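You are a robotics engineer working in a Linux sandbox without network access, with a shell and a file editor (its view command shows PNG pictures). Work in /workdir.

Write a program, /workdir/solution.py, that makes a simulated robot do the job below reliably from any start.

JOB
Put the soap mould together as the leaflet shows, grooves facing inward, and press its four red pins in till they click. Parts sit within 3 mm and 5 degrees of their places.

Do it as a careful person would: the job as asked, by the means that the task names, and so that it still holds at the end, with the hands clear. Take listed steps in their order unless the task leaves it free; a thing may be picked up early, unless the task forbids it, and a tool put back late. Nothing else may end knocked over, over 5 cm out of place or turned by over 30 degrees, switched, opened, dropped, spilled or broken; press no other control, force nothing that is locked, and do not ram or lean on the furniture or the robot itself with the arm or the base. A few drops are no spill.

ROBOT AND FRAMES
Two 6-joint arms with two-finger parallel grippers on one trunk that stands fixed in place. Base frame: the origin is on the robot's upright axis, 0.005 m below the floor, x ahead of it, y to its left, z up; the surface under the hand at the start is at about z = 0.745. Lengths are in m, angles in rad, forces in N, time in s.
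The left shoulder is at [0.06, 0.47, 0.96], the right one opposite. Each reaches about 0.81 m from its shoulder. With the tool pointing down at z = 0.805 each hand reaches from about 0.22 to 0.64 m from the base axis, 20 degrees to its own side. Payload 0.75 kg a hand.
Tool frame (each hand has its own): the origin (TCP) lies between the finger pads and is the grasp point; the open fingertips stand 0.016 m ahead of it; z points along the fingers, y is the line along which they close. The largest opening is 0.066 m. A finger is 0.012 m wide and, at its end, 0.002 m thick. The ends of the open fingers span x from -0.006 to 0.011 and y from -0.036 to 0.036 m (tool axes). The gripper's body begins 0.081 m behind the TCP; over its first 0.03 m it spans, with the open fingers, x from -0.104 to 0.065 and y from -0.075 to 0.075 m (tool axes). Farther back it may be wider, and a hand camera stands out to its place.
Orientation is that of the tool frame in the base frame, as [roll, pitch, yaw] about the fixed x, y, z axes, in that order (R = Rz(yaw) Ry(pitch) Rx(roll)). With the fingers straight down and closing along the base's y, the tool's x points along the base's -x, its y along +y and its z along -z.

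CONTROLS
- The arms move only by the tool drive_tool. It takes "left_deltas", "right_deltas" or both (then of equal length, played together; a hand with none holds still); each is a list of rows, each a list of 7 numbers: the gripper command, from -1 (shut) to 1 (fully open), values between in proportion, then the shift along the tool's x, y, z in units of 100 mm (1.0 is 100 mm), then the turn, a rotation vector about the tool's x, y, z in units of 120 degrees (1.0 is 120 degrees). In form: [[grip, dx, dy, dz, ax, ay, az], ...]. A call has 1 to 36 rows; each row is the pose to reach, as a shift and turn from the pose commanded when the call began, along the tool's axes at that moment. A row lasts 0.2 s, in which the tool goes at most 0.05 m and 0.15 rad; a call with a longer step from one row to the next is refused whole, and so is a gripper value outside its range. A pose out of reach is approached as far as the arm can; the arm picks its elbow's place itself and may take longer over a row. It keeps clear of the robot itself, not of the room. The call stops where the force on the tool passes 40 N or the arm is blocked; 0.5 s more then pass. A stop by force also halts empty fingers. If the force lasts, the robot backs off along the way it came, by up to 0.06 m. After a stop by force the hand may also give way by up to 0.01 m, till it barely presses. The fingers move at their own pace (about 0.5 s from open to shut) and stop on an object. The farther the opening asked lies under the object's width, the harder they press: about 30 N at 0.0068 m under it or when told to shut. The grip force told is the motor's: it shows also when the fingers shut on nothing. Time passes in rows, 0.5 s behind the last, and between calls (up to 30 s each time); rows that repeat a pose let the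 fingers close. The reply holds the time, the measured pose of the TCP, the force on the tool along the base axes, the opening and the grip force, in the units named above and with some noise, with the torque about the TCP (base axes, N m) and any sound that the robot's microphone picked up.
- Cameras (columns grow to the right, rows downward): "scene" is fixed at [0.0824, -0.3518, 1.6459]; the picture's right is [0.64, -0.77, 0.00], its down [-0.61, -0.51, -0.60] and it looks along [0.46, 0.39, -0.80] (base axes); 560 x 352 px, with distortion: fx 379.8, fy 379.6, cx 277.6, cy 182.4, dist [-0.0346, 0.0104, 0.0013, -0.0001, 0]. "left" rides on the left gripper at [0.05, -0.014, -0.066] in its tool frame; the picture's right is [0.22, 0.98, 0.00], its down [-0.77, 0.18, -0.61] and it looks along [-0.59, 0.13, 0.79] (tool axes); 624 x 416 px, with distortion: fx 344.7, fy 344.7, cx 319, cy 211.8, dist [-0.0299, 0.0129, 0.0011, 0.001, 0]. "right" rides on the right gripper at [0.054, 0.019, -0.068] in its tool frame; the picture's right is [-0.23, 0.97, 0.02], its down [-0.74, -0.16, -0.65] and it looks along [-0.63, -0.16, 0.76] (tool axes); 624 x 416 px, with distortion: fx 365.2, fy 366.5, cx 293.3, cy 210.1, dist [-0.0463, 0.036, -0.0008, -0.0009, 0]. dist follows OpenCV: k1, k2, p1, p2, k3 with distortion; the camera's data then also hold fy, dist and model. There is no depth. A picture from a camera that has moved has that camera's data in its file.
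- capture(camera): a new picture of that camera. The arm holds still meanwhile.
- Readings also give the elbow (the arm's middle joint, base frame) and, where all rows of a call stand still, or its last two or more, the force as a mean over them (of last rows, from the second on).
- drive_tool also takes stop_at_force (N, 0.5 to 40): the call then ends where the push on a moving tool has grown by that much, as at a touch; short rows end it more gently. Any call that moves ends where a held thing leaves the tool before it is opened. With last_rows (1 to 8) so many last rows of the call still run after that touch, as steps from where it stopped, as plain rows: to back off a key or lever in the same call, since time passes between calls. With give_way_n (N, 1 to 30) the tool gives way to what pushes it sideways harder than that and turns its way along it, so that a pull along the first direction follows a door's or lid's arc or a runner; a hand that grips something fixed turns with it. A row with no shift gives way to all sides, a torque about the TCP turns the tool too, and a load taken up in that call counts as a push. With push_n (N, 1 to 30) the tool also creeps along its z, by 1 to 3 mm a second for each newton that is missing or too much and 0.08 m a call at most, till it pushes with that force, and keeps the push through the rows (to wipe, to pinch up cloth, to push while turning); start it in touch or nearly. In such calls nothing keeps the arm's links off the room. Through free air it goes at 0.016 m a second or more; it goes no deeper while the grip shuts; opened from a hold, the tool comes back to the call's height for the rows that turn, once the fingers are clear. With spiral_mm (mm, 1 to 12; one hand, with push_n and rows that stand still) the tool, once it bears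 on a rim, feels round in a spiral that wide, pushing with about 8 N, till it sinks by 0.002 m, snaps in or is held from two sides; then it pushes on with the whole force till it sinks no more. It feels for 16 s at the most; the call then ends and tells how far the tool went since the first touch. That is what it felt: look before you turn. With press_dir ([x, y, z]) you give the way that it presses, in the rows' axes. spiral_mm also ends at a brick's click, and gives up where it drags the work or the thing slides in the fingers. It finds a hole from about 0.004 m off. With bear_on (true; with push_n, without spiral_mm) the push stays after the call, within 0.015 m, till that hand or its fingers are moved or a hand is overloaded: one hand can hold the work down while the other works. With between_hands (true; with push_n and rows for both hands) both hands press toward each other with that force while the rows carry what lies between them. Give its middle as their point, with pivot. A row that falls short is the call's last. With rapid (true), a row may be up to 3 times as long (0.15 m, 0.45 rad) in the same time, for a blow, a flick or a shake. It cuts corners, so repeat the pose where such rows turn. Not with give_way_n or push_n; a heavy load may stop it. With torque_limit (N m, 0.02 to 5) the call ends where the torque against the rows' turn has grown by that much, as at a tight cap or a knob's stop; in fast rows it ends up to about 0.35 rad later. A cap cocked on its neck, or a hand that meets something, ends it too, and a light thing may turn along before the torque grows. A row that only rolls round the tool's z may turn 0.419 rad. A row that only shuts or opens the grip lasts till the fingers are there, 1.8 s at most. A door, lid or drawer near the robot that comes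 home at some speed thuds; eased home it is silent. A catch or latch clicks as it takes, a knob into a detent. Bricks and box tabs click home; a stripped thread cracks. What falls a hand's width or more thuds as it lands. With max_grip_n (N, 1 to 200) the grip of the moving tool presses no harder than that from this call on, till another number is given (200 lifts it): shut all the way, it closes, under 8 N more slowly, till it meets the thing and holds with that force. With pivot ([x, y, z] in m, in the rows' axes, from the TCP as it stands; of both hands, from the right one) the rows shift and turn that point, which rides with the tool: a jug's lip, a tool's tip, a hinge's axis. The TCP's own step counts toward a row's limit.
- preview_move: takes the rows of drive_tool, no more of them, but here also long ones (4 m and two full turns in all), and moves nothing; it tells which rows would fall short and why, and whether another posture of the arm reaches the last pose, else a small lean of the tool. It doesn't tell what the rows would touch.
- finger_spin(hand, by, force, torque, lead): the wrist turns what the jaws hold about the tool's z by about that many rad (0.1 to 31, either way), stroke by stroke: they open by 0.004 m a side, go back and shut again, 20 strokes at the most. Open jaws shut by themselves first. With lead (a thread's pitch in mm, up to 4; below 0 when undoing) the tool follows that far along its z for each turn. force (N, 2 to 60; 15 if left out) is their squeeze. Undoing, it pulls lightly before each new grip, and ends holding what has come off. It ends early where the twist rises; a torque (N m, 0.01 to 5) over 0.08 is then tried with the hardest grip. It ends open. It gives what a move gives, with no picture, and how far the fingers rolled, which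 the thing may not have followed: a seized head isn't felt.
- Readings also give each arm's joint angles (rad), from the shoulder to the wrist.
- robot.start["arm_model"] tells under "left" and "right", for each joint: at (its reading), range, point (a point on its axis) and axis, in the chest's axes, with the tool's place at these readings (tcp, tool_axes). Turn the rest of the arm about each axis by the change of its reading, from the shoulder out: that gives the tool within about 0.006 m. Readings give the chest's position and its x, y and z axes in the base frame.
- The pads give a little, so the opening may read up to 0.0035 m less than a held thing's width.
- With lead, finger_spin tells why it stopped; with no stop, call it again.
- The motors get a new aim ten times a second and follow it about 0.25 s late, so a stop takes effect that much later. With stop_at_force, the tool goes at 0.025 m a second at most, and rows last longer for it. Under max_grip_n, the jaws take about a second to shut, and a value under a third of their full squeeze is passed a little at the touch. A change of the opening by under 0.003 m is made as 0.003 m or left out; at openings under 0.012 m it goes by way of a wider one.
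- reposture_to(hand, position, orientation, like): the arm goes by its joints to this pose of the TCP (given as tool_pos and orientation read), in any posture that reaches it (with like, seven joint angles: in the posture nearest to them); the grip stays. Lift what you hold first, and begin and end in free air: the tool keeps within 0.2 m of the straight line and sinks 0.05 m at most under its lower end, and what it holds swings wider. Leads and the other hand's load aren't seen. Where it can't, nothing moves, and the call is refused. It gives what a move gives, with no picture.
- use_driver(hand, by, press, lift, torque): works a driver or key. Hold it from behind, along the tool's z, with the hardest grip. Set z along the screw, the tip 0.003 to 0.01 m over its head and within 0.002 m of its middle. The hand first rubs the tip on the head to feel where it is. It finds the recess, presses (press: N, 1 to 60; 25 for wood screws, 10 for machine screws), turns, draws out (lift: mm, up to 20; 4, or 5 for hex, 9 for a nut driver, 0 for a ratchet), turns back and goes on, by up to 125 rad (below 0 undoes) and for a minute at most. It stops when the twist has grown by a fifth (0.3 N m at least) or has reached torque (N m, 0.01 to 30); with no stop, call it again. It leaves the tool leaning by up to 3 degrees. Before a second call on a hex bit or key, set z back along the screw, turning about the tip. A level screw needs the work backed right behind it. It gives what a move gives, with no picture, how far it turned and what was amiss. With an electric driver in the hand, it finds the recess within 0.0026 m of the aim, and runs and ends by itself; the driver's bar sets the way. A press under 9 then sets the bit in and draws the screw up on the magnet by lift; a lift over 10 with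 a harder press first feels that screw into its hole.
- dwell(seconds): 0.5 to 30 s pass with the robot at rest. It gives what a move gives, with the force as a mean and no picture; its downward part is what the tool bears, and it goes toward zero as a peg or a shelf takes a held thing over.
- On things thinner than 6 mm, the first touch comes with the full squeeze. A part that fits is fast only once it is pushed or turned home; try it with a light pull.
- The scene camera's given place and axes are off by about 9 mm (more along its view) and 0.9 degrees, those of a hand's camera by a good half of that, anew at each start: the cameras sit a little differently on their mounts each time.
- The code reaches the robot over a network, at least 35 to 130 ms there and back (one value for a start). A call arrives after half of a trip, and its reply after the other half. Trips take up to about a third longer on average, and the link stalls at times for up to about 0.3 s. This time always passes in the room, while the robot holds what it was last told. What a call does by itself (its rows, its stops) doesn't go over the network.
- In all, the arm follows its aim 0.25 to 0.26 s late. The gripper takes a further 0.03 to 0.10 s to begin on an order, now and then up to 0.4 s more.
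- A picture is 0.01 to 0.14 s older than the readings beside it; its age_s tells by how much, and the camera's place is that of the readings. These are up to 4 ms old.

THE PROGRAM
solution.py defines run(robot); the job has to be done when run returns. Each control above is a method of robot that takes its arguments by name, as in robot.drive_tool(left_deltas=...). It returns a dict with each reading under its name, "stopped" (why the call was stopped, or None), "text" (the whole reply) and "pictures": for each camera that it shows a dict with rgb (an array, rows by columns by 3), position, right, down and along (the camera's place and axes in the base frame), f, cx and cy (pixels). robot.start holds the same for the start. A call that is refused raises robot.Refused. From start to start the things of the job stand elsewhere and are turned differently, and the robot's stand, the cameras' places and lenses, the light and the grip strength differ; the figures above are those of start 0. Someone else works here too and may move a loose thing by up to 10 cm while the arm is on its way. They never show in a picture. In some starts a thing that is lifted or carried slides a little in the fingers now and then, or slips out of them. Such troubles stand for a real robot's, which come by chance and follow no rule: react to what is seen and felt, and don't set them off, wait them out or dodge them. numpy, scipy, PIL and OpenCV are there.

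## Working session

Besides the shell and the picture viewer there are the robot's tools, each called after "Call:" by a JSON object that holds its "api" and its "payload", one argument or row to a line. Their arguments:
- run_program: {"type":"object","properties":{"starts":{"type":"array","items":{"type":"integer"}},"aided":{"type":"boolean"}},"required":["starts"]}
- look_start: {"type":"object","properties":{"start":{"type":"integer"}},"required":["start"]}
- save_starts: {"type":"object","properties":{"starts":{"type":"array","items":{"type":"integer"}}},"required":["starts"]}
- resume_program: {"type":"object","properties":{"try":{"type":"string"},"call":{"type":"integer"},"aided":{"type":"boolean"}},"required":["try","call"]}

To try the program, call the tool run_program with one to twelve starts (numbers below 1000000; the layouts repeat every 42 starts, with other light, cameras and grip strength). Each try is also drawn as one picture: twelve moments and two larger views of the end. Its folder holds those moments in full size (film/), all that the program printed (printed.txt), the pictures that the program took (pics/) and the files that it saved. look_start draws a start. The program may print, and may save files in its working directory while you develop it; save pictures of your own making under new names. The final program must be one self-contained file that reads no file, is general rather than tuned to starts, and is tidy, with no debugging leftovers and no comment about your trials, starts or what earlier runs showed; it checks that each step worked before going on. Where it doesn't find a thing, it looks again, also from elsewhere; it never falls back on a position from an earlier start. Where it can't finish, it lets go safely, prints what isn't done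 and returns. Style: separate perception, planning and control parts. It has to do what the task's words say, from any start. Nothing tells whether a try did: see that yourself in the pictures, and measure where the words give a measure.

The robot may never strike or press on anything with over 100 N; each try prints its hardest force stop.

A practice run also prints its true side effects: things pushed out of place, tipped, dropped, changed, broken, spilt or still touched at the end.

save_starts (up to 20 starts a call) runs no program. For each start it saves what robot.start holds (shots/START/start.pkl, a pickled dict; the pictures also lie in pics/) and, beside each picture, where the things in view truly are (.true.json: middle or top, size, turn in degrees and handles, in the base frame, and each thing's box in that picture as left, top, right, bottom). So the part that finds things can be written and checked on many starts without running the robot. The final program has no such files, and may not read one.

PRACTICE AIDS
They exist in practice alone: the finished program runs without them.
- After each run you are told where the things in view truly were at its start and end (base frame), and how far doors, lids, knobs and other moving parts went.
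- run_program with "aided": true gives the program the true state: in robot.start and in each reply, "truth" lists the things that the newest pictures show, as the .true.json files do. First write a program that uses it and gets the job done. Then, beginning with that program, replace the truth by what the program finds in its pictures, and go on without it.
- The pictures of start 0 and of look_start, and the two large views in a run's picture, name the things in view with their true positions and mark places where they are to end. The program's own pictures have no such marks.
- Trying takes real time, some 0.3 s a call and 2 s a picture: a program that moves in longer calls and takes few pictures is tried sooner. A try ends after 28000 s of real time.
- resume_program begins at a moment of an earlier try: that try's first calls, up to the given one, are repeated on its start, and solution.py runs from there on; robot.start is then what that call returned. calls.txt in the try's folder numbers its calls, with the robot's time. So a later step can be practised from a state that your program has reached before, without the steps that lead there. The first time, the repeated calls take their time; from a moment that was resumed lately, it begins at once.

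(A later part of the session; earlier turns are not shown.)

```bash
cd /workdir; ls; ls runs | tail -20; wc -l src/*
```

```text
dev
pics
runs
shots
solution.py
src
start0
tmp
tools
004_start0
004_start12
004_start2
010_start0
010_start1
011_start10
011_start11
011_start13
011_start14
011_start16
011_start18
011_start2
011_start3
011_start5
011_start6
011_start7
011_start9
012_start0
012_start12
012_start7
  112 src/a_geometry.py
  122 src/b_robot.py
  255 src/c_parts.py
  287 src/d_vision.py
  282 src/e_finding.py
  140 src/f_planning.py
  222 src/g_routes.py
  158 src/h_driver.py
  191 src/i_skills.py
   84 src/j_job.py
 1853 total
```

```bash
cd /workdir; cat src/a_geometry.py src/b_robot.py src/c_parts.py
```

```text
"""Assembles the soap mould: long walls, short walls, pins, long dividers, short dividers.

Both arms are first calibrated on pictures of the mould's base. One hand then carries each part,
by way of the table or of the other hand where reach demands it, while the free hand's camera
watches it into its place.

Sections: geometry, models, perception, planning, control, and the job itself.
"""
import itertools
from dataclasses import dataclass

import cv2
import numpy as np
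from scipy.optimize import least_squares
from scipy.spatial.transform import Rotation

MM = 1e-3
DEG = np.pi / 180
SIDES = ("left", "right")


class Setback(Exception):
    """A step did not work out; the caller may look again and retry."""


# ==================================================================================================
# Geometry: poses are 4 x 4 matrices; a twist is a shift and a rotation vector along the base axes
# ==================================================================================================

def frame(rotation=np.eye(3), position=(0, 0, 0)):
    rotation, position = np.asarray(rotation), np.asarray(position)
    pose = np.zeros(np.broadcast_shapes(rotation.shape[:-2], position.shape[:-1]) + (4, 4))
    pose[..., :3, :3], pose[..., :3, 3], pose[..., 3, 3] = rotation, position, 1
    return pose


def shift(x=0.0, y=0.0, z=0.0):
    return frame(position=np.stack(np.broadcast_arrays(x, y, z), -1))


def turn(axis, angle):
    i, j = {"x": (1, 2), "y": (2, 0), "z": (0, 1)}[axis]
    pose = np.zeros(np.shape(angle) + (4, 4)) + np.eye(4)
    pose[..., i, i] = pose[..., j, j] = np.cos(angle)
    pose[..., j, i], pose[..., i, j] = np.sin(angle), -np.sin(angle)
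    return pose


def inverse(pose):
    back = np.swapaxes(pose[..., :3, :3], -1, -2)
    return frame(back, -(back @ pose[..., :3, 3:])[..., 0])


def apply(pose, points):
    """Points (n x 3, or a single one) carried by a pose or by each of a stack of poses."""
    points = np.asarray(points, float)
    if points.ndim == 1:
        return pose[..., :3, :3] @ points + pose[..., :3, 3]
    return points @ np.swapaxes(pose[..., :3, :3], -1, -2) + pose[..., None, :3, 3]


def nudge(pose, twist):
    """The pose shifted, and turned about its own origin, by a twist."""
    twist = np.asarray(twist, float)
    spin = Rotation.from_rotvec(twist[..., 3:]).as_matrix()
    return frame(spin @ pose[..., :3, :3], pose[..., :3, 3] + twist[..., :3])


def offset(pose, origin):
    """The twist that nudges origin to pose."""
    spin = Rotation.from_matrix(pose[..., :3, :3] @ np.swapaxes(origin[..., :3, :3], -1, -2))
    return np.concatenate([pose[..., :3, 3] - origin[..., :3, 3], spin.as_rotvec()], -1)


def length(vectors):
    return np.linalg.norm(vectors, axis=-1)


def unit(vectors):
    return vectors / (length(vectors)[..., None] + 1e-12)


def grid(*axes):
    """All combinations of the given values, one to a row."""
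    return np.stack(np.meshgrid(*axes, indexing="ij"), -1).reshape(-1, len(axes))


def span(reach, step):
    """Evenly spaced values from -reach to reach, with 0 among them."""
    count = int(round(reach / step))
    return np.arange(-count, count + 1) * step


def yaw_of(pose):
    return np.arctan2(pose[..., 1, 0], pose[..., 0, 0])


def box_distance(points, low, high):
    """Signed distance of points from an axis-aligned box."""
    beyond = np.maximum(low - points, points - high)
    x, y, z = beyond[..., 0], beyond[..., 1], beyond[..., 2]
    outside = np.sqrt(np.maximum(x, 0) ** 2 + np.maximum(y, 0) ** 2 + np.maximum(z, 0) ** 2)
    return outside + np.minimum(np.maximum(np.maximum(x, y), z), 0)


def box_entry(origin, rays, low, high):
    """How far rays go till they enter an axis-aligned box (inf if never), and the same per axis."""
    a, b = (low - origin) / rays, (high - origin) / rays
    near, far = np.minimum(a, b), np.maximum(a, b)
    enter = np.maximum(np.maximum(near[..., 0], near[..., 1]), near[..., 2])
    leave = np.minimum(np.minimum(far[..., 0], far[..., 1]), far[..., 2])
    return np.where((enter < leave) & (leave > 0), enter, np.inf), near
# ==================================================================================================
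# Models: the arms and hands
# ==================================================================================================

SHOULDER = {"left": (0.06, 0.47, 0.96), "right": (0.06, -0.47, 0.96)}
UPPER_ARM, ELBOW_CRANK, FOREARM, WRIST_TO_TCP = 0.30585, 0.19595, 0.3, 0.1998
JOINT_LOW = np.array([-1.9, -1.0, 0.5, -2.4, 0.28, -2.97])  # well off the ends and singularities
JOINT_HIGH = np.array([1.9, 1.17, 2.6, 2.4, 2.12, 2.97])
REST = np.array([0, -0.4, 2.15, 0, 1.3, 0])  # a posture out of the way
PLATFORM = np.array([[-1, -1, 0], [0.16, 1, 0.84]])  # the box that carries the shoulders
FINGERTIP = 0.016  # ahead of the TCP
FULL_OPENING = 0.066

# Expected size of the errors that calibration finds: joint zeros, shoulder mount, camera mount.
ERROR_SPREAD = np.array([0.012] * 3 + [0.035] * 3 + [0.005, 0.005, 0.002, 0.004, 0.004]
                        + [0.005] * 3 + [0.005] * 3)

# Cross-sections of a finger: z, half width, inner face, outer face (from the edge of the opening).
FINGER = np.array([[16, 6, 0, 2.2], [0, 12, 1.2, 7.5], [-20, 20, 2.8, 14], [-42, 29, 4.5, 21],
                   [-55, 28, 5.5, 25], [-62, 20, 5.5, 25], [-73, 20, 5.5, 25]]) * MM
FINGER_BALLS = np.array([[0, 2, 10, 8], [0, 4, -1, 12], [0, 7, -15, 17], [-10, 11, -34, 18],
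                         [10, 11, -34, 18], [0, 14, -58, 26]]) * MM
# Balls (x, y, z, radius) round the gripper's rail, its motor, the wrist and the spare camera.
HAND_BALLS = np.array(
    [[x, y, -85, 19] for x in (-14, 12) for y in (-62, -37, -12, 12, 37, 62)]
    + [[-14, 0, -116, 32], [0, 0, -155, 42], [0, 0, -200, 40], [-55, 0, -125, 18]]
    + [[x, y, z, 17] for x, z in ((-103, -112), (-82, -121)) for y in (-11, 11)]) * MM


def link_frames(joints):
    """The frames of the six joints and of the TCP, from the shoulder."""
    q = np.moveaxis(np.asarray(joints), -1, 0)
    steps = (turn("z", q[0]), turn("y", q[1] + ELBOW_CRANK),
             shift(z=UPPER_ARM) @ turn("y", q[2] - ELBOW_CRANK), shift(z=FOREARM) @ turn("z", q[3]),
             turn("y", q[4]), turn("z", q[5]), shift(z=WRIST_TO_TCP))
    return list(itertools.accumulate(steps, np.matmul))


def solve_joints(tcp):
    """Elbow-up joint angles for TCP poses from the shoulder; the arm is straight where too short."""
    wrist = tcp[..., :3, 3] - WRIST_TO_TCP * tcp[..., :3, 2]
    x, y, z = np.moveaxis(wrist, -1, 0)
    cosine = (x * x + y * y + z * z - UPPER_ARM ** 2 - FOREARM ** 2) / (2 * UPPER_ARM * FOREARM)
    waist, bend = np.arctan2(y, x), np.arccos(np.clip(cosine, -1, 1))
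    lean = (np.arctan2(np.hypot(x, y), z)
            - np.arctan2(FOREARM * np.sin(bend), UPPER_ARM + FOREARM * np.cos(bend)))
    rest = turn("y", -lean - bend) @ turn("z", -waist) @ tcp
    return np.stack([waist, lean - ELBOW_CRANK, bend + ELBOW_CRANK,
                     np.arctan2(rest[..., 1, 2], rest[..., 0, 2]),
                     np.arccos(np.clip(rest[..., 2, 2], -1, 1)),
                     np.arctan2(rest[..., 2, 1], -rest[..., 2, 0])], -1)


def joint_margin(joints):
    """How far the tightest joint lies inside its working range."""
    return np.minimum(joints - JOINT_LOW, JOINT_HIGH - joints).min(-1)


def finger_points(opening, heights):
    """Points on the edges of the two fingers (2 x n x 3) at these heights along the tool's z."""
    half, inner, outer = (np.interp(-heights, -FINGER[:, 0], FINGER[:, k]) for k in (1, 2, 3))
    points = np.concatenate([np.c_[x, y + opening / 2, heights]
                             for x in (-half, half) for y in (inner, outer)])
    return np.array([points, points * [1, -1, 1]])


class Arm:
    """What is known of one arm: its calibration and its present posture."""

    def __init__(self, side, eye, picture):
        self.side, self.nominal_eye = side, eye
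        self.picture = picture  # any one from its camera, for the lens's data
        self.joints = np.zeros(6)
        self.opening = FULL_OPENING
        self.load, self.hold = None, np.eye(4)  # the part in the hand, and its pose from the TCP
        self.set_errors(np.zeros(len(ERROR_SPREAD)))

    def set_errors(self, errors):
        self.errors = errors
        self.mount = nudge(shift(*SHOULDER[self.side]), np.r_[errors[6:11], 0])
        self.eye = nudge(self.nominal_eye, errors[11:])

    def tool(self, joints=None):
        """Where the TCP truly is at these joint readings."""
        joints = self.joints if joints is None else joints
        return self.mount @ link_frames(joints + self.errors[:6])[-1]

    def camera(self, joints=None):
        return self.tool(joints) @ self.eye

    def solve(self, tool):
        return solve_joints(inverse(self.mount) @ tool) - self.errors[:6]

    def jacobian(self, point):
        """The twist (6 x 6, about a point) that each joint gives in the present posture."""
        links = self.mount @ np.array(link_frames(self.joints + self.errors[:6])[:6])
        axes = links[range(6), :3, [2, 1, 1, 2, 1, 2]]
        return np.c_[np.cross(axes, point - links[:, :3, 3]), axes].T

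    def hand_balls(self, opening):
        """Balls (x, y, z, radius) round the hand, in the tool's frame; the fingers' come first."""
        fingers = FINGER_BALLS + [0, opening / 2, 0, 0]
        camera = np.r_[apply(self.eye, [0, 0, -0.012]), 0.016]
        return np.vstack([fingers, fingers * [1, -1, 1, 1], camera, HAND_BALLS])

    def clears(self, part, grasps):
        """For which grasps, given in the part's frame, the hand's body stays off the part."""
        body = self.hand_balls(0)[2 * len(FINGER_BALLS):]
        return (part.distance(apply(part.pose @ grasps, body[:, :3])) - body[:, 3]).min(1) > 0.004

    def balls(self, joints=None, opening=None, loaded=False):
        """Centres and radii of coarse balls round the whole arm, in one posture or in many."""
        joints = self.joints if joints is None else joints
        hand = self.hand_balls(self.opening if opening is None else opening)
        if loaded and self.load:
            load = self.load.balls()
            hand = np.r_[hand, np.c_[apply(self.hold, load[:, :3]), load[:, 3]]]
        links = link_frames(joints + self.errors[:6])
        forearm = np.outer(np.linspace(0, 0.85 * FOREARM, 7), [0, 0, 1])
        centres = np.concatenate([apply(self.mount @ links[-1], hand[:, :3]),
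                                  apply(self.mount @ links[2], forearm)], -2)
        return centres, np.r_[hand[:, 3], [0.045] * len(forearm)]
# ==================================================================================================
# Models: the kit. Measures are in mm; all of them scale together by a factor that is measured.
# A flat part has x along it, z up and its origin under its middle; a wall's grooves face +y.
# A pin has its origin at its point and z toward its head.
# ==================================================================================================

BOARD, LINER = (287.4, 222.3, 16.75), (212.0, 148.6, 3.9)
CORNER_X, CORNER_Y = 114.0, 82.3  # the pins' holes
WALL_THICKNESS, WALL_HEIGHT = 15.3, 41.8
NOTCH_WIDTH, NOTCH_DEPTH = 17.15, 21.5
GROOVE_WIDTH, GROOVE_DEPTH = 4.4, 3.83
LONG_GROOVES, SHORT_GROOVES = (-64.5, -21.5, 21.5, 64.5), (-25.4, 25.4)
DIVIDER_THICKNESS, DIVIDER_HEIGHT, SLOT_WIDTH, SLOT_DEPTH = 3.0, 36.9, 3.6, 19.3
PIN_LENGTH, PIN_RADIUS, HEAD_LENGTH, HEAD_RADIUS = 70.0, 3.35, 18.3, 9.55
BLOCK, HOLDER = (172.3, 34.3, 32.0), (176.3, 95.6, 18.6)
HOLDER_FLOOR = 8.8
LEAFLET, LEAFLET_LEAN = (460.0, 30.0, 350.0), 33 * DEG  # generous: it is only to be kept clear of

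COLOURS = {"mat": (95, 140, 105), "wall": (230, 170, 105), "board": (185, 128, 90),
           "white": (235, 235, 232), "blue": (95, 160, 215), "red": (220, 50, 60),
           "steel": (190, 185, 180), "block": (125, 90, 70), "holder": (80, 60, 52),
           "hole": (45, 30, 20)}
MATERIAL = {name: index for index, name in enumerate(COLOURS)}
UNPAINTED = -1


def edge_samples(points, tangents, weight, paint=UNPAINTED):
    """Rows of point, tangent, weight, and the material that is known to lie on the left."""
    rows = np.empty((len(points), 8))
    rows[:, :3], rows[:, 3:6], rows[:, 6], rows[:, 7] = points * MM, tangents, weight, paint
    return rows


def circle(count):
    """Radial and tangential unit vectors round the z axis."""
    spokes = turn("z", np.arange(count) * 2 * np.pi / count)
    return spokes[:, :3, 0], spokes[:, :3, 1]


class Shape:
    """A rigid shape: boxes that fill it, and sample points on its edges."""

    def __init__(self):
        self.boxes = np.empty((0, 2, 3))
        self.materials = np.empty(0, int)
        self.samples = np.empty((0, 8))

    def outline(self, eye):
        """The edge samples that may show from this point of view."""
        return self.samples

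    def add_box(self, low, high, material):
        self.boxes = np.concatenate([self.boxes, np.array([[low, high]]) * MM])
        self.materials = np.append(self.materials, MATERIAL[material])
        self.low, self.high = self.boxes[:, 0].min(0), self.boxes[:, 1].max(0)

    def add_edge(self, start, end, weight, trim):
        size, along = length(end - start), unit(end - start)
        trim = min(trim, size / 2)
        count = max(1, round((size - 2 * trim) / (1.2 if size < 6 else 2 if size < 20 else 4)))
        places = trim + (np.arange(count) + 0.5) / count * (size - 2 * trim)
        self.samples = np.r_[self.samples, edge_samples(start + np.outer(places, along), along, weight)]

    def add_holes(self, centres, radius):
        radial, tangent = circle(14)
        rims = [edge_samples(c + radius * radial, tangent, 1.5, MATERIAL["hole"]) for c in centres]
        self.samples = np.vstack([self.samples, *rims])
        return self

    def add_solid(self, size, material, cuts=(), floor=0.0, trim=1.0, top=1.0, foot=0.3, upright=1.0):
        """A block less some box-shaped cuts; top, foot and upright weigh its kinds of edges."""
        low = np.array([-size[0] / 2, -size[1] / 2, floor])
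        bounds = np.clip(np.reshape([(low, low + size), *cuts], (-1, 3)), low, low + size)
        planes = [np.unique(column) for column in bounds.T]
        middles = np.stack(np.meshgrid(*[(p[1:] + p[:-1]) / 2 for p in planes], indexing="ij"), -1)
        filled = np.ones(middles.shape[:3], bool)
        for cut_low, cut_high in cuts:
            filled &= ~((middles > cut_low) & (middles < cut_high)).all(-1)
        for i, layer in enumerate(filled):
            j, k = np.nonzero(layer)
            self.add_box((planes[0][i], planes[1][j.min()], planes[2][k.min()]),
                         (planes[0][i + 1], planes[1][j.max() + 1], planes[2][k.max() + 1]), material)
        for axis in range(3):
            cells = np.moveaxis(np.pad(filled, 1), axis, 2).astype(int)
            convex = cells[1:, 1:] + cells[:-1, 1:] + cells[1:, :-1] + cells[:-1, :-1] == 1
            ends = np.argwhere(np.diff(convex, axis=2))
            ends = np.insert(ends[:, :2], axis, ends[:, 2], axis=1)
            for start, end in np.stack([planes[k][ends[:, k]] for k in range(3)], -1).reshape(-1, 2, 3):
                weight = upright if axis == 2 else foot if start[2] == floor else top
                if weight:
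                    self.add_edge(start, end, weight, trim)
        return self


class PinShape(Shape):
    """A round pin, whose outline depends on the point of view."""

    def __init__(self):
        super().__init__()
        neck, head = PIN_LENGTH - HEAD_LENGTH, 0.95 * HEAD_RADIUS
        self.add_box((-PIN_RADIUS, -PIN_RADIUS, 0), (PIN_RADIUS, PIN_RADIUS, neck), "steel")
        self.add_box((-head, -head, neck), (head, head, PIN_LENGTH), "red")

    def outline(self, eye):
        eye, neck, up = eye / MM, PIN_LENGTH - HEAD_LENGTH, np.array([0, 0, 1.0])
        facing = unit(eye * [1, 1, 0])
        rows = []
        for sign in (-1, 1):
            aside = sign * np.cross(up, facing)
            shaft = PIN_RADIUS * aside + np.outer(np.arange(6, neck - 1, 1.5), up)
            to_head, rays = (neck + HEAD_LENGTH / 2) * up - shaft, unit(eye - shaft)
            clear = length(np.cross(to_head, rays)) > 1.3 * HEAD_RADIUS
            rows.append(edge_samples(shaft[clear], sign * up, 1.0, MATERIAL["steel"]))
            flank = HEAD_RADIUS * aside + np.outer(np.arange(neck + 3, PIN_LENGTH - 3, 1.2), up)
            rows.append(edge_samples(flank, sign * up, 1.0, MATERIAL["red"]))
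        radial, tangent = circle(32)
        for height, sign in ((neck + 0.7, -1), (PIN_LENGTH - 1.0, 1)):
            rim = (HEAD_RADIUS - 0.9) * radial + height * up
            cap_shows = sign * (eye[2] - height) > 0
            shows = (radial @ facing) * (-1 if cap_shows else 1) > 0.5
            if sign < 0:
                shows &= np.abs(radial @ facing) < 0.9
            rows.append(edge_samples(rim[shows], tangent[shows] * sign * (1 if cap_shows else -1),
                                     0.7, MATERIAL["red"]))
        return np.vstack(rows)


def wall_shape(size, corner, grooves, notch_up):
    cuts = [((x - GROOVE_WIDTH / 2, WALL_THICKNESS / 2 - GROOVE_DEPTH, -1),
             (x + GROOVE_WIDTH / 2, 99, 99)) for x in grooves]
    bottom, top = (WALL_HEIGHT - NOTCH_DEPTH, 99) if notch_up else (-1, NOTCH_DEPTH)
    cuts += [((x - NOTCH_WIDTH / 2, -99, bottom), (x + NOTCH_WIDTH / 2, 99, top))
             for x in (-corner, corner)]
    shape = Shape().add_solid((size, WALL_THICKNESS, WALL_HEIGHT), "wall", cuts)
    return shape.add_holes(grid((-corner, corner), [0], [bottom if notch_up else WALL_HEIGHT]), 4.3)


def divider_shape(size, material, slots, slots_up):
    bottom, top = (DIVIDER_HEIGHT - SLOT_DEPTH, 99) if slots_up else (-1, SLOT_DEPTH)
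    cuts = [((x - SLOT_WIDTH / 2, -99, bottom), (x + SLOT_WIDTH / 2, 99, top)) for x in slots]
    return Shape().add_solid((size, DIVIDER_THICKNESS, DIVIDER_HEIGHT), material, cuts)


SHAPES = {
    "base": Shape().add_solid(BOARD, "board", trim=8, top=0.6, foot=0.25, upright=0)
                   .add_solid(LINER, "white", floor=BOARD[2], trim=3, foot=0, upright=0)
                   .add_holes(grid((-CORNER_X, CORNER_X), (-CORNER_Y, CORNER_Y), [BOARD[2]]), 4.0),
    "long wall": wall_shape(270.0, CORNER_X, LONG_GROOVES, True),
    "short wall": wall_shape(206.5, CORNER_Y, SHORT_GROOVES, False),
    "long divider": divider_shape(218.2, "white", LONG_GROOVES, True),
    "short divider": divider_shape(154.9, "blue", SHORT_GROOVES, False),
    "pin": PinShape(),
    "block": Shape().add_solid(BLOCK, "block", trim=4, upright=0)
                    .add_holes(grid(LONG_GROOVES, [0], [BLOCK[2]]), 4.15),
    "holder": Shape().add_solid(HOLDER, "holder", trim=4, top=0.5, foot=0.15, upright=0),
    "leaflet": Shape().add_solid(LEAFLET, "white", top=0, foot=0, upright=0),
}


def seat(x, y, z, degrees=0):
    return shift(x * MM, y * MM, z * MM) @ turn("z", degrees * DEG)


# Where the parts belong on the base, in the leaflet's order. The base's +y points away from the robot.
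SEATS = {
    "long wall": [seat(0, CORNER_Y, BOARD[2], 180), seat(0, -CORNER_Y, BOARD[2])],
    "short wall": [seat(CORNER_X, 0, BOARD[2], 90), seat(-CORNER_X, 0, BOARD[2], -90)],
    "pin": [seat(x, y, BOARD[2] + WALL_HEIGHT + HEAD_LENGTH - PIN_LENGTH)
            for y in (CORNER_Y, -CORNER_Y) for x in (-CORNER_X, CORNER_X)],
    "long divider": [seat(0, y, BOARD[2] + LINER[2]) for y in SHORT_GROOVES[::-1]],
    "short divider": [seat(x, 0, BOARD[2] + LINER[2], 90) for x in LONG_GROOVES],
}


class Part:
    """One thing on the table, where it is believed to be."""

    def __init__(self, kind, pose, scale):
        self.kind, self.pose, self.scale = kind, pose, scale
        self.seat = None  # its index in SEATS once it is in the mould

    @property
    def shape(self):
        return SHAPES[self.kind]

    @property
    def size(self):
        return (self.shape.high - self.shape.low) * self.scale

    @property
    def middle(self):
        return apply(self.pose, [0, 0, self.size[2] / 2])

    def balls(self):
        """Balls (x, y, z, radius) that roughly fill the part, in its own frame."""
        x, y, z = self.size
        if self.kind == "pin":
            shaft = [[0, 0, h, PIN_RADIUS] for h in range(3, 52, 8)]
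            head = [0, 0, PIN_LENGTH - HEAD_LENGTH / 2, HEAD_RADIUS]
            return np.array(shaft + [head]) * MM * self.scale
        radius = min(y, z) / 2
        rows = [np.linspace(radius, side - radius, int((side - 2 * radius) / 0.014 + 1.9))
                for side in (x, y, z)]
        return grid(*rows, [radius]) - [x / 2, y / 2, 0, 0]

    def gap_to(self, other):
        balls = self.balls()
        return (other.distance(apply(self.pose, balls[:, :3])) - balls[:, 3]).min()

    def distance(self, points):
        """Signed distance of points from the part, leaving out its notches and grooves."""
        local = apply(inverse(self.pose), points) / self.scale
        shape = self.shape
        boxes = shape.boxes if len(shape.boxes) <= 2 else [(shape.low, shape.high)]
        return np.minimum.reduce([box_distance(local, *box) for box in boxes]) * self.scale


class Bench:
    """The robot's arms, the table and the things on it."""

    def __init__(self, arms, table):
        self.arms, self.table = arms, table
        self.base, self.parts = None, []
        self.outline = None  # of the table's top

    def other(self, arm):
        return self.arms[arm is self.arms[0]]

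    @property
    def mould(self):
        return [self.base] + [part for part in self.parts if part.seat is not None]

    @property
    def resting(self):
        return [part for part in self.parts if all(part is not arm.load for arm in self.arms)]

    def inset(self, point):
        """How far a point lies inside the table's outline."""
        return cv2.pointPolygonTest(self.outline, (float(point[0]), float(point[1])), True)

    def seat_pose(self, kind, index):
        local = SEATS[kind][index]
        return self.base.pose @ frame(local[:3, :3], local[:3, 3] * self.base.scale)

    def clearance(self, centres, radii, ignore=(), table=True):
        """How far each set of balls stays from the furniture and the resting things."""
        gaps = np.minimum(centres[..., 2] - self.table if table else 1.0, box_distance(centres, *PLATFORM))
        for part in self.resting:
            if part not in ignore:
                corners = apply(part.pose, grid(*zip(part.shape.low, part.shape.high)) * part.scale)
                low, high = corners.min(0) - 0.08, corners.max(0) + 0.08
                near = (centres[..., 2] < high[2]) & (centres[..., 0] > low[0])
                near &= (centres[..., 1] > low[1]) & (centres[..., 1] < high[1])
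                gaps[near] = np.minimum(gaps[near], part.distance(centres[near]))
        return (gaps - radii).min(-1)
```

```bash
cd /workdir; cat src/d_vision.py
```

```text
# ==================================================================================================
# Perception: fitting the models' edges to pictures
# ==================================================================================================

# Log colour to brightness, red against green, and yellow against blue.
OPPONENT = np.array([[1 / 3, 1 / 3, 1 / 3], [1.2, -1.2, 0], [0.5, 0.5, -1]], np.float32)
# Passes of a fit: how many pixels to search across each edge, and the shrinking match widths.
FINE = ((5, (2, 1.5, 1)), (3, (1, 0.8, 0.8)))
WIDE = ((12, (6, 5, 4, 3, 2)),) + FINE
CAMERA_SLACK = (0.6 * MM, 0.002)  # how far a calibrated camera may be from where it is reckoned

# How materials look: where each of the three tones, taken against the mat, fades in and out.
LOOKS = {"mat": ((-1.0, -0.6, 0.4, 0.7), (-0.7, -0.5, -0.16, -0.08), (-0.25, -0.15, 0.15, 0.3)),
         "wall": ((-0.4, 0.5, 8, 9), (-0.04, 0.05, 0.65, 0.85), (0.12, 0.25, 8, 9)),
         "white": ((-0.2, 0.7, 8, 9), (-0.2, -0.1, 0.12, 0.22), (-0.2, -0.1, 0.12, 0.22)),
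         "blue": ((-0.8, 0.5, 8, 9), (-9, -8, -0.15, -0.05), (-9, -8, -0.17, -0.08)),
         "block": ((-9, -8, 0.3, 0.6), (0.0, 0.1, 0.65, 0.85), (-0.1, 0.05, 0.6, 0.8)),
         "red": ((-1.6, -1.0, 8, 9), (0.55, 0.85, 8, 9), (-9, -8, 0.9, 1.3))}


def tone(rgb):
    return np.log(np.asarray(rgb, np.float32) + 12) @ OPPONENT.T


TONES = tone(list(COLOURS.values()))


def spread(position, angle):
    """Covariance of a twist that is equally unsure in all directions."""
    return np.diag([position ** 2] * 3 + [angle ** 2] * 3)


def flat_spread(position, yaw, height=0.05 * MM, tilt=1e-4):
    """Covariance of the twist of a thing that stands on a level surface."""
    return np.diag(np.square([position, position, height, tilt, tilt, yaw]))


def camera_pose(picture):
    axes = np.array([picture["right"], picture["down"], picture["along"]]).T
    return frame(Rotation.from_matrix(axes).as_matrix(), picture["position"])


class View:
    """A picture with its camera's pose and a mask of where the robot hides the table."""

    def __init__(self, picture, arms, arm=None):
        self.rgb = np.ascontiguousarray(picture["rgb"], np.uint8)
        self.focal = np.array([picture["f"], picture.get("fy", picture["f"])])
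        self.centre = np.array([picture["cx"], picture["cy"]])
        self.distortion = np.array(picture.get("dist", np.zeros(5)))
        self.arm, self.reckoned = arm, camera_pose(picture)
        self.postures = {each: (each.joints, each.opening) for each in arms}
        self.reckon()

    @property
    def joints(self):
        return self.postures[self.arm][0]

    def reckon(self):
        """Works out the camera's pose and the mask from the arms' present calibration."""
        self.pose = self.reckoned = self.arm.camera(self.joints) if self.arm else self.reckoned
        self.hidden = np.zeros(self.rgb.shape[:2], np.uint8)
        for arm, posture in self.postures.items():
            self.hide(arm, *posture)
        self.hidden = cv2.dilate(self.hidden, np.ones((7, 7), np.uint8))
        self.hidden[:2] = self.hidden[-2:] = self.hidden[:, :2] = self.hidden[:, -2:] = 1

    def hide(self, arm, joints, opening):
        tool, heights = arm.tool(joints), np.linspace(FINGER[0, 0], FINGER[-1, 0], 16)
        for finger in finger_points(opening, heights):
            pixels, depth = self.project(apply(tool, finger).reshape(4, -1, 3))
            for k in range(len(heights) - 1):
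                corners = pixels[:, k:k + 2][depth[:, k:k + 2] > 0.004]
                if len(corners) > 2:
                    hull = cv2.convexHull(np.round(corners).astype(np.int32))
                    cv2.fillConvexPoly(self.hidden, hull, 1)
                    cv2.polylines(self.hidden, [hull], True, 1, 7 if arm is self.arm else 1)
        if arm is not self.arm:
            centres, radii = arm.balls(joints, opening)
            body = apply(inverse(tool), centres)[:, 2] < -0.065
            for pixel, depth, radius in zip(*self.project(centres[body]), radii[body]):
                if depth > radius:
                    size = 1.1 * radius * self.focal[0] / depth
                    cv2.circle(self.hidden, (int(pixel[0]), int(pixel[1])), int(size), 1, -1)

    def pixels(self, local):
        """Where points given in the camera's frame fall in the picture."""
        depth = np.maximum(local[..., 2], 1e-3)
        x, y = local[..., 0] / depth, local[..., 1] / depth
        k1, k2, p1, p2, k3 = self.distortion
        r = np.minimum(x * x + y * y, 1.8)
        gain, near = 1 + r * (k1 + r * (k2 + r * k3)), r < 1.8
        bent = np.stack([x * gain + near * (2 * p1 * x * y + p2 * (r + 2 * x * x)),
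                         y * gain + near * (p1 * (r + 2 * y * y) + 2 * p2 * x * y)], -1)
        return bent * self.focal + self.centre

    def project(self, points):
        local = (points - self.pose[:3, 3]) @ self.pose[:3, :3]
        return self.pixels(local), local[..., 2]

    def shows(self, pixels):
        rows, columns = self.hidden.shape
        u = np.clip(pixels[..., 0] + 0.5, 0, columns - 1).astype(int)
        v = np.clip(pixels[..., 1] + 0.5, 0, rows - 1).astype(int)
        return self.hidden[v, u] == 0

    def colours(self, pixels):
        return cv2.remap(self.rgb, pixels.astype(np.float32), None, cv2.INTER_LINEAR,
                         borderMode=cv2.BORDER_REPLICATE).astype(np.float32)

    def likeness(self, material):
        """How much each pixel looks like a material, from 0 to 1."""
        tones = tone(cv2.GaussianBlur(self.rgb, (3, 3), 0.6))
        green = tones[::4, ::4][(tones[::4, ::4, 1] < -0.1) & (self.hidden[::4, ::4] == 0)]
        tones -= (np.median(green, 0) if len(green) > 200 else TONES[MATERIAL["mat"]]) * [1, 0, 0.6]
        fades = [np.interp(tones[..., k], bounds, (0, 1, 1, 0)) for k, bounds in enumerate(LOOKS[material])]
        return np.prod(fades, 0, np.float32)


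def cast_rays(eye, rays, parts):
    """How far each ray goes till it meets a part, and the tone expected there."""
    reach, tones = np.full(len(rays), np.inf), np.tile(TONES[MATERIAL["mat"]], (len(rays), 1))
    for part in parts:
        shape, axes = part.shape, part.pose[:3, :3]
        origin, local = (eye - part.pose[:3, 3]) @ axes / part.scale, rays @ axes / part.scale + 1e-12
        near = np.nonzero(box_entry(origin, local, shape.low, shape.high)[0] < reach)[0]
        if not len(near):
            continue
        entry, by_axis = box_entry(origin, local[near, None], shape.boxes[:, 0], shape.boxes[:, 1])
        first = np.nonzero(entry.min(1) < reach[near])[0]
        box, hit = entry[first].argmin(1), near[first]
        reach[hit], axis = entry[first, box], by_axis[first, box].argmax(1)
        level = origin[axis] + local[hit, axis] * reach[hit]
        recessed = (level > shape.low[axis] + 1e-4) & (level < shape.high[axis] - 1e-4)
        tones[hit] = TONES[shape.materials[box]]
        tones[hit, 0] -= (np.abs(axes[2, axis]) < 0.6) * (0.5 + 0.35 * recessed)
    return reach, tones


class Trace:
    """A part's visible edge samples in one view, with the picture's edges found across them."""

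    def __init__(self, view, part, scene, radius):
        self.view, self.part, self.radius = view, part, radius
        eye = view.pose[:3, 3]
        blockers = [p for p in scene if p is not part] + ([] if part.kind == "pin" else [part])
        rows = part.shape.outline(apply(inverse(part.pose), eye) / part.scale)
        points = apply(part.pose, rows[:, :3] * part.scale)
        pixels, depth = view.project(points)
        tangents, rays = rows[:, 3:6] @ part.pose[:3, :3].T, unit(points - eye)
        across = np.cross(tangents, rays)
        keep = np.nonzero(view.shows(pixels) & (depth > 0.02) & (length(across) > 0.25))[0]
        if len(keep):
            keep = keep[cast_rays(eye, rays[keep], blockers)[0] > length(points[keep] - eye) - 0.6 * MM]
        self.count = len(keep)
        if not self.count:
            return
        rows, points, rays, across = rows[keep], points[keep], rays[keep], across[keep]
        aside = unit(across) * 1.5 / view.focal[0]
        left, right = np.split(cast_rays(eye, np.r_[rays + aside, rays - aside], blockers)[1], 2)
        paint = rows[:, 7].astype(int)
        left[paint != UNPAINTED] = TONES[paint[paint != UNPAINTED]]
        self.local, self.origin = rows[:, :3], pixels[keep]
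        self.weight = rows[:, 6] * length(across) * (length(left - right) > 0.05)
        along = unit(view.project(points + 1e-4 * tangents[keep])[0] - self.origin)
        self.normal = np.c_[along[:, 1], -along[:, 0]]
        self.find_edges(along, unit(left - right), paint == MATERIAL["steel"])

    def find_edges(self, along, expected, mirroring):
        """Rates colour steps across each sample by how well they agree with the expected step."""
        steps = span(self.radius + 2, 0.5)
        line = self.origin[:, None] + self.normal[:, None] * steps[:, None]
        profile = sum(self.view.colours(line + k * along[:, None]) for k in (-0.8, 0, 0.8)) / 3
        after, before = (profile[:, 4:] + profile[:, 3:-1]) / 2, (profile[:, :-4] + profile[:, 1:-3]) / 2
        change = (2 * (after - before) / (after + before + 24)) @ OPPONENT.T
        size = length(change) + 1e-6
        agreement = np.clip((np.einsum("ntc,nc->nt", change, expected) / size - 0.1) / 0.6, 0, 1)
        agreement[mirroring] = np.maximum(agreement[mirroring], 0.4)
        response = agreement * size ** 2 / (size ** 2 + 0.01) * self.view.shows(line[:, 2:-2])
        self.response = response[:, 1:-1]
        slope = length(after - before)
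        a, b, c = slope[:, :-2], slope[:, 1:-1], slope[:, 2:]
        peak = (b > a) & (b >= c)
        place = np.where(peak, steps[3:-3] + 0.25 * (a - c) / np.minimum(a - 2 * b + c, -1e-6), 999)
        best = np.argsort(-self.response * peak, axis=1)[:, :4]
        self.strength = np.take_along_axis(self.response * peak, best, 1)
        self.place = np.take_along_axis(place, best, 1)

    def match(self, width):
        """Pairs each sample with an edge; gives the misses in pixels and how much each counts."""
        view = self.view
        self.points = apply(self.part.pose, self.local * self.part.scale)
        pixels, depth = view.project(self.points)
        misses = ((pixels - self.origin) * self.normal).sum(1)[:, None] - self.place
        belief = self.strength * np.exp(-0.5 * np.minimum((misses / width) ** 2, 60))
        best = np.arange(self.count), belief.argmax(1)
        slant = (self.points - view.pose[:3, 3]) @ view.pose[:3, :2] / depth[:, None]
        pull = np.c_[self.normal, -(self.normal * slant).sum(1)] * (view.focal[0] / depth)[:, None]
        self.pull = pull @ view.pose[:3, :3].T
        return misses[best], self.weight * belief[best] ** 2 / (belief.sum(1) + 0.05)

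    def slopes(self, pivot):
        """How the last misses change when the part moves by a twist about the pivot."""
        return np.c_[self.pull, np.cross(self.points - pivot, self.pull)]


def trace_all(views, parts, scene, radius):
    traces = (Trace(view, part, scene, radius) for view in views for part in parts)
    return [trace for trace in traces if trace.count]


@dataclass
class Fit:
    """How well the pictures bear out a fit."""
    traces: list
    information: np.ndarray  # from the pictures alone, on the twists of the groups, then the views

    def evidence(self, *parts):
        """The weight of the edge samples that were found, and of all that should show."""
        traces = [t for t in self.traces if not parts or t.part in parts]
        return sum(t.match(1.0)[1].sum() for t in traces), sum(t.weight.sum() for t in traces)

    def quality(self, *parts):
        found, expected = self.evidence(*parts)
        return found / (expected + 5)


def fit(views, scene, groups=(), fixed=(), passes=FINE, slack=CAMERA_SLACK):
    """Adjusts the views' poses and those of some groups of parts until the edges agree.

    A group is a list of parts that move as one, with the covariance of its first part's twist.
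    The fixed parts only serve to place the cameras; the scene's parts may hide others.
    """
    slot = {part: k for k, (parts, _) in enumerate(groups) for part in parts}
    movers = [parts[0] for parts, _ in groups] + list(views)
    homes = [parts[0].pose for parts, _ in groups] + [view.reckoned for view in views]
    priors = np.linalg.inv([covariance for _, covariance in groups] + [spread(*slack)] * len(views))
    blocks = np.arange(6 * len(movers)).reshape(-1, 6)
    for radius, widths in passes:
        traces = trace_all(views, [*slot, *fixed], scene, radius)
        for width in widths:
            normal, push = np.zeros((blocks.size, blocks.size)), np.zeros(blocks.size)
            for trace in traces:
                miss, weight = trace.match(width)
                slopes, block = -trace.slopes(trace.view.pose[:3, 3]), blocks[movers.index(trace.view)]
                if trace.part in slot:
                    k = slot[trace.part]
                    slopes, block = np.c_[slopes, trace.slopes(movers[k].pose[:3, 3])], np.r_[block, blocks[k]]
                weighted = slopes.T * weight / width ** 2
                normal[np.ix_(block, block)] += weighted @ slopes
                push[block] -= weighted @ miss
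            information = normal.copy()
            strays = offset(np.array([mover.pose for mover in movers]), np.array(homes))
            for block, prior, stray in zip(blocks, priors, strays):
                normal[np.ix_(block, block)] += prior
                push[block] -= prior @ stray
            twists = np.linalg.solve(normal, push).reshape(-1, 6)
            for (parts, _), twist in zip(groups, twists):
                move_together(parts, nudge(parts[0].pose, twist))
            for view, twist in zip(views, twists[len(groups):]):
                view.pose = nudge(view.pose, twist)
    return Fit(traces, information)


def move_together(parts, pose):
    """Gives the first part this pose, and carries the others along."""
    motion = pose @ inverse(parts[0].pose)
    for part in parts[1:]:
        part.pose = motion @ part.pose
    parts[0].pose = pose


def best_twist(views, parts, scene, twists, pivot, radius, blur=2):
    """Of many small twists of some parts about a pivot, the one that lays most edges on edges."""
    traces = trace_all(views, parts, scene, radius)
    if not traces:
        return np.zeros(6)
    for trace in traces:
        trace.match(1.0)
    slopes = np.concatenate([trace.slopes(pivot) for trace in traces])
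    response = np.concatenate([trace.response * trace.weight[:, None] for trace in traces])
    stride = 1 + len(slopes) * len(twists) // 4_000_000
    slopes, response = slopes[::stride], response[::stride].astype(np.float32)
    response = cv2.GaussianBlur(cv2.dilate(response, np.ones((1, 2 * blur + 1))), (4 * blur + 1, 1), blur)
    response[:, [0, -1]] = 0
    column = np.clip(2 * (twists @ slopes.T + radius) + 0.5, 0, response.shape[1] - 1).astype(np.int16)
    return twists[response[np.arange(len(slopes)), column].sum(1).argmax()]
```

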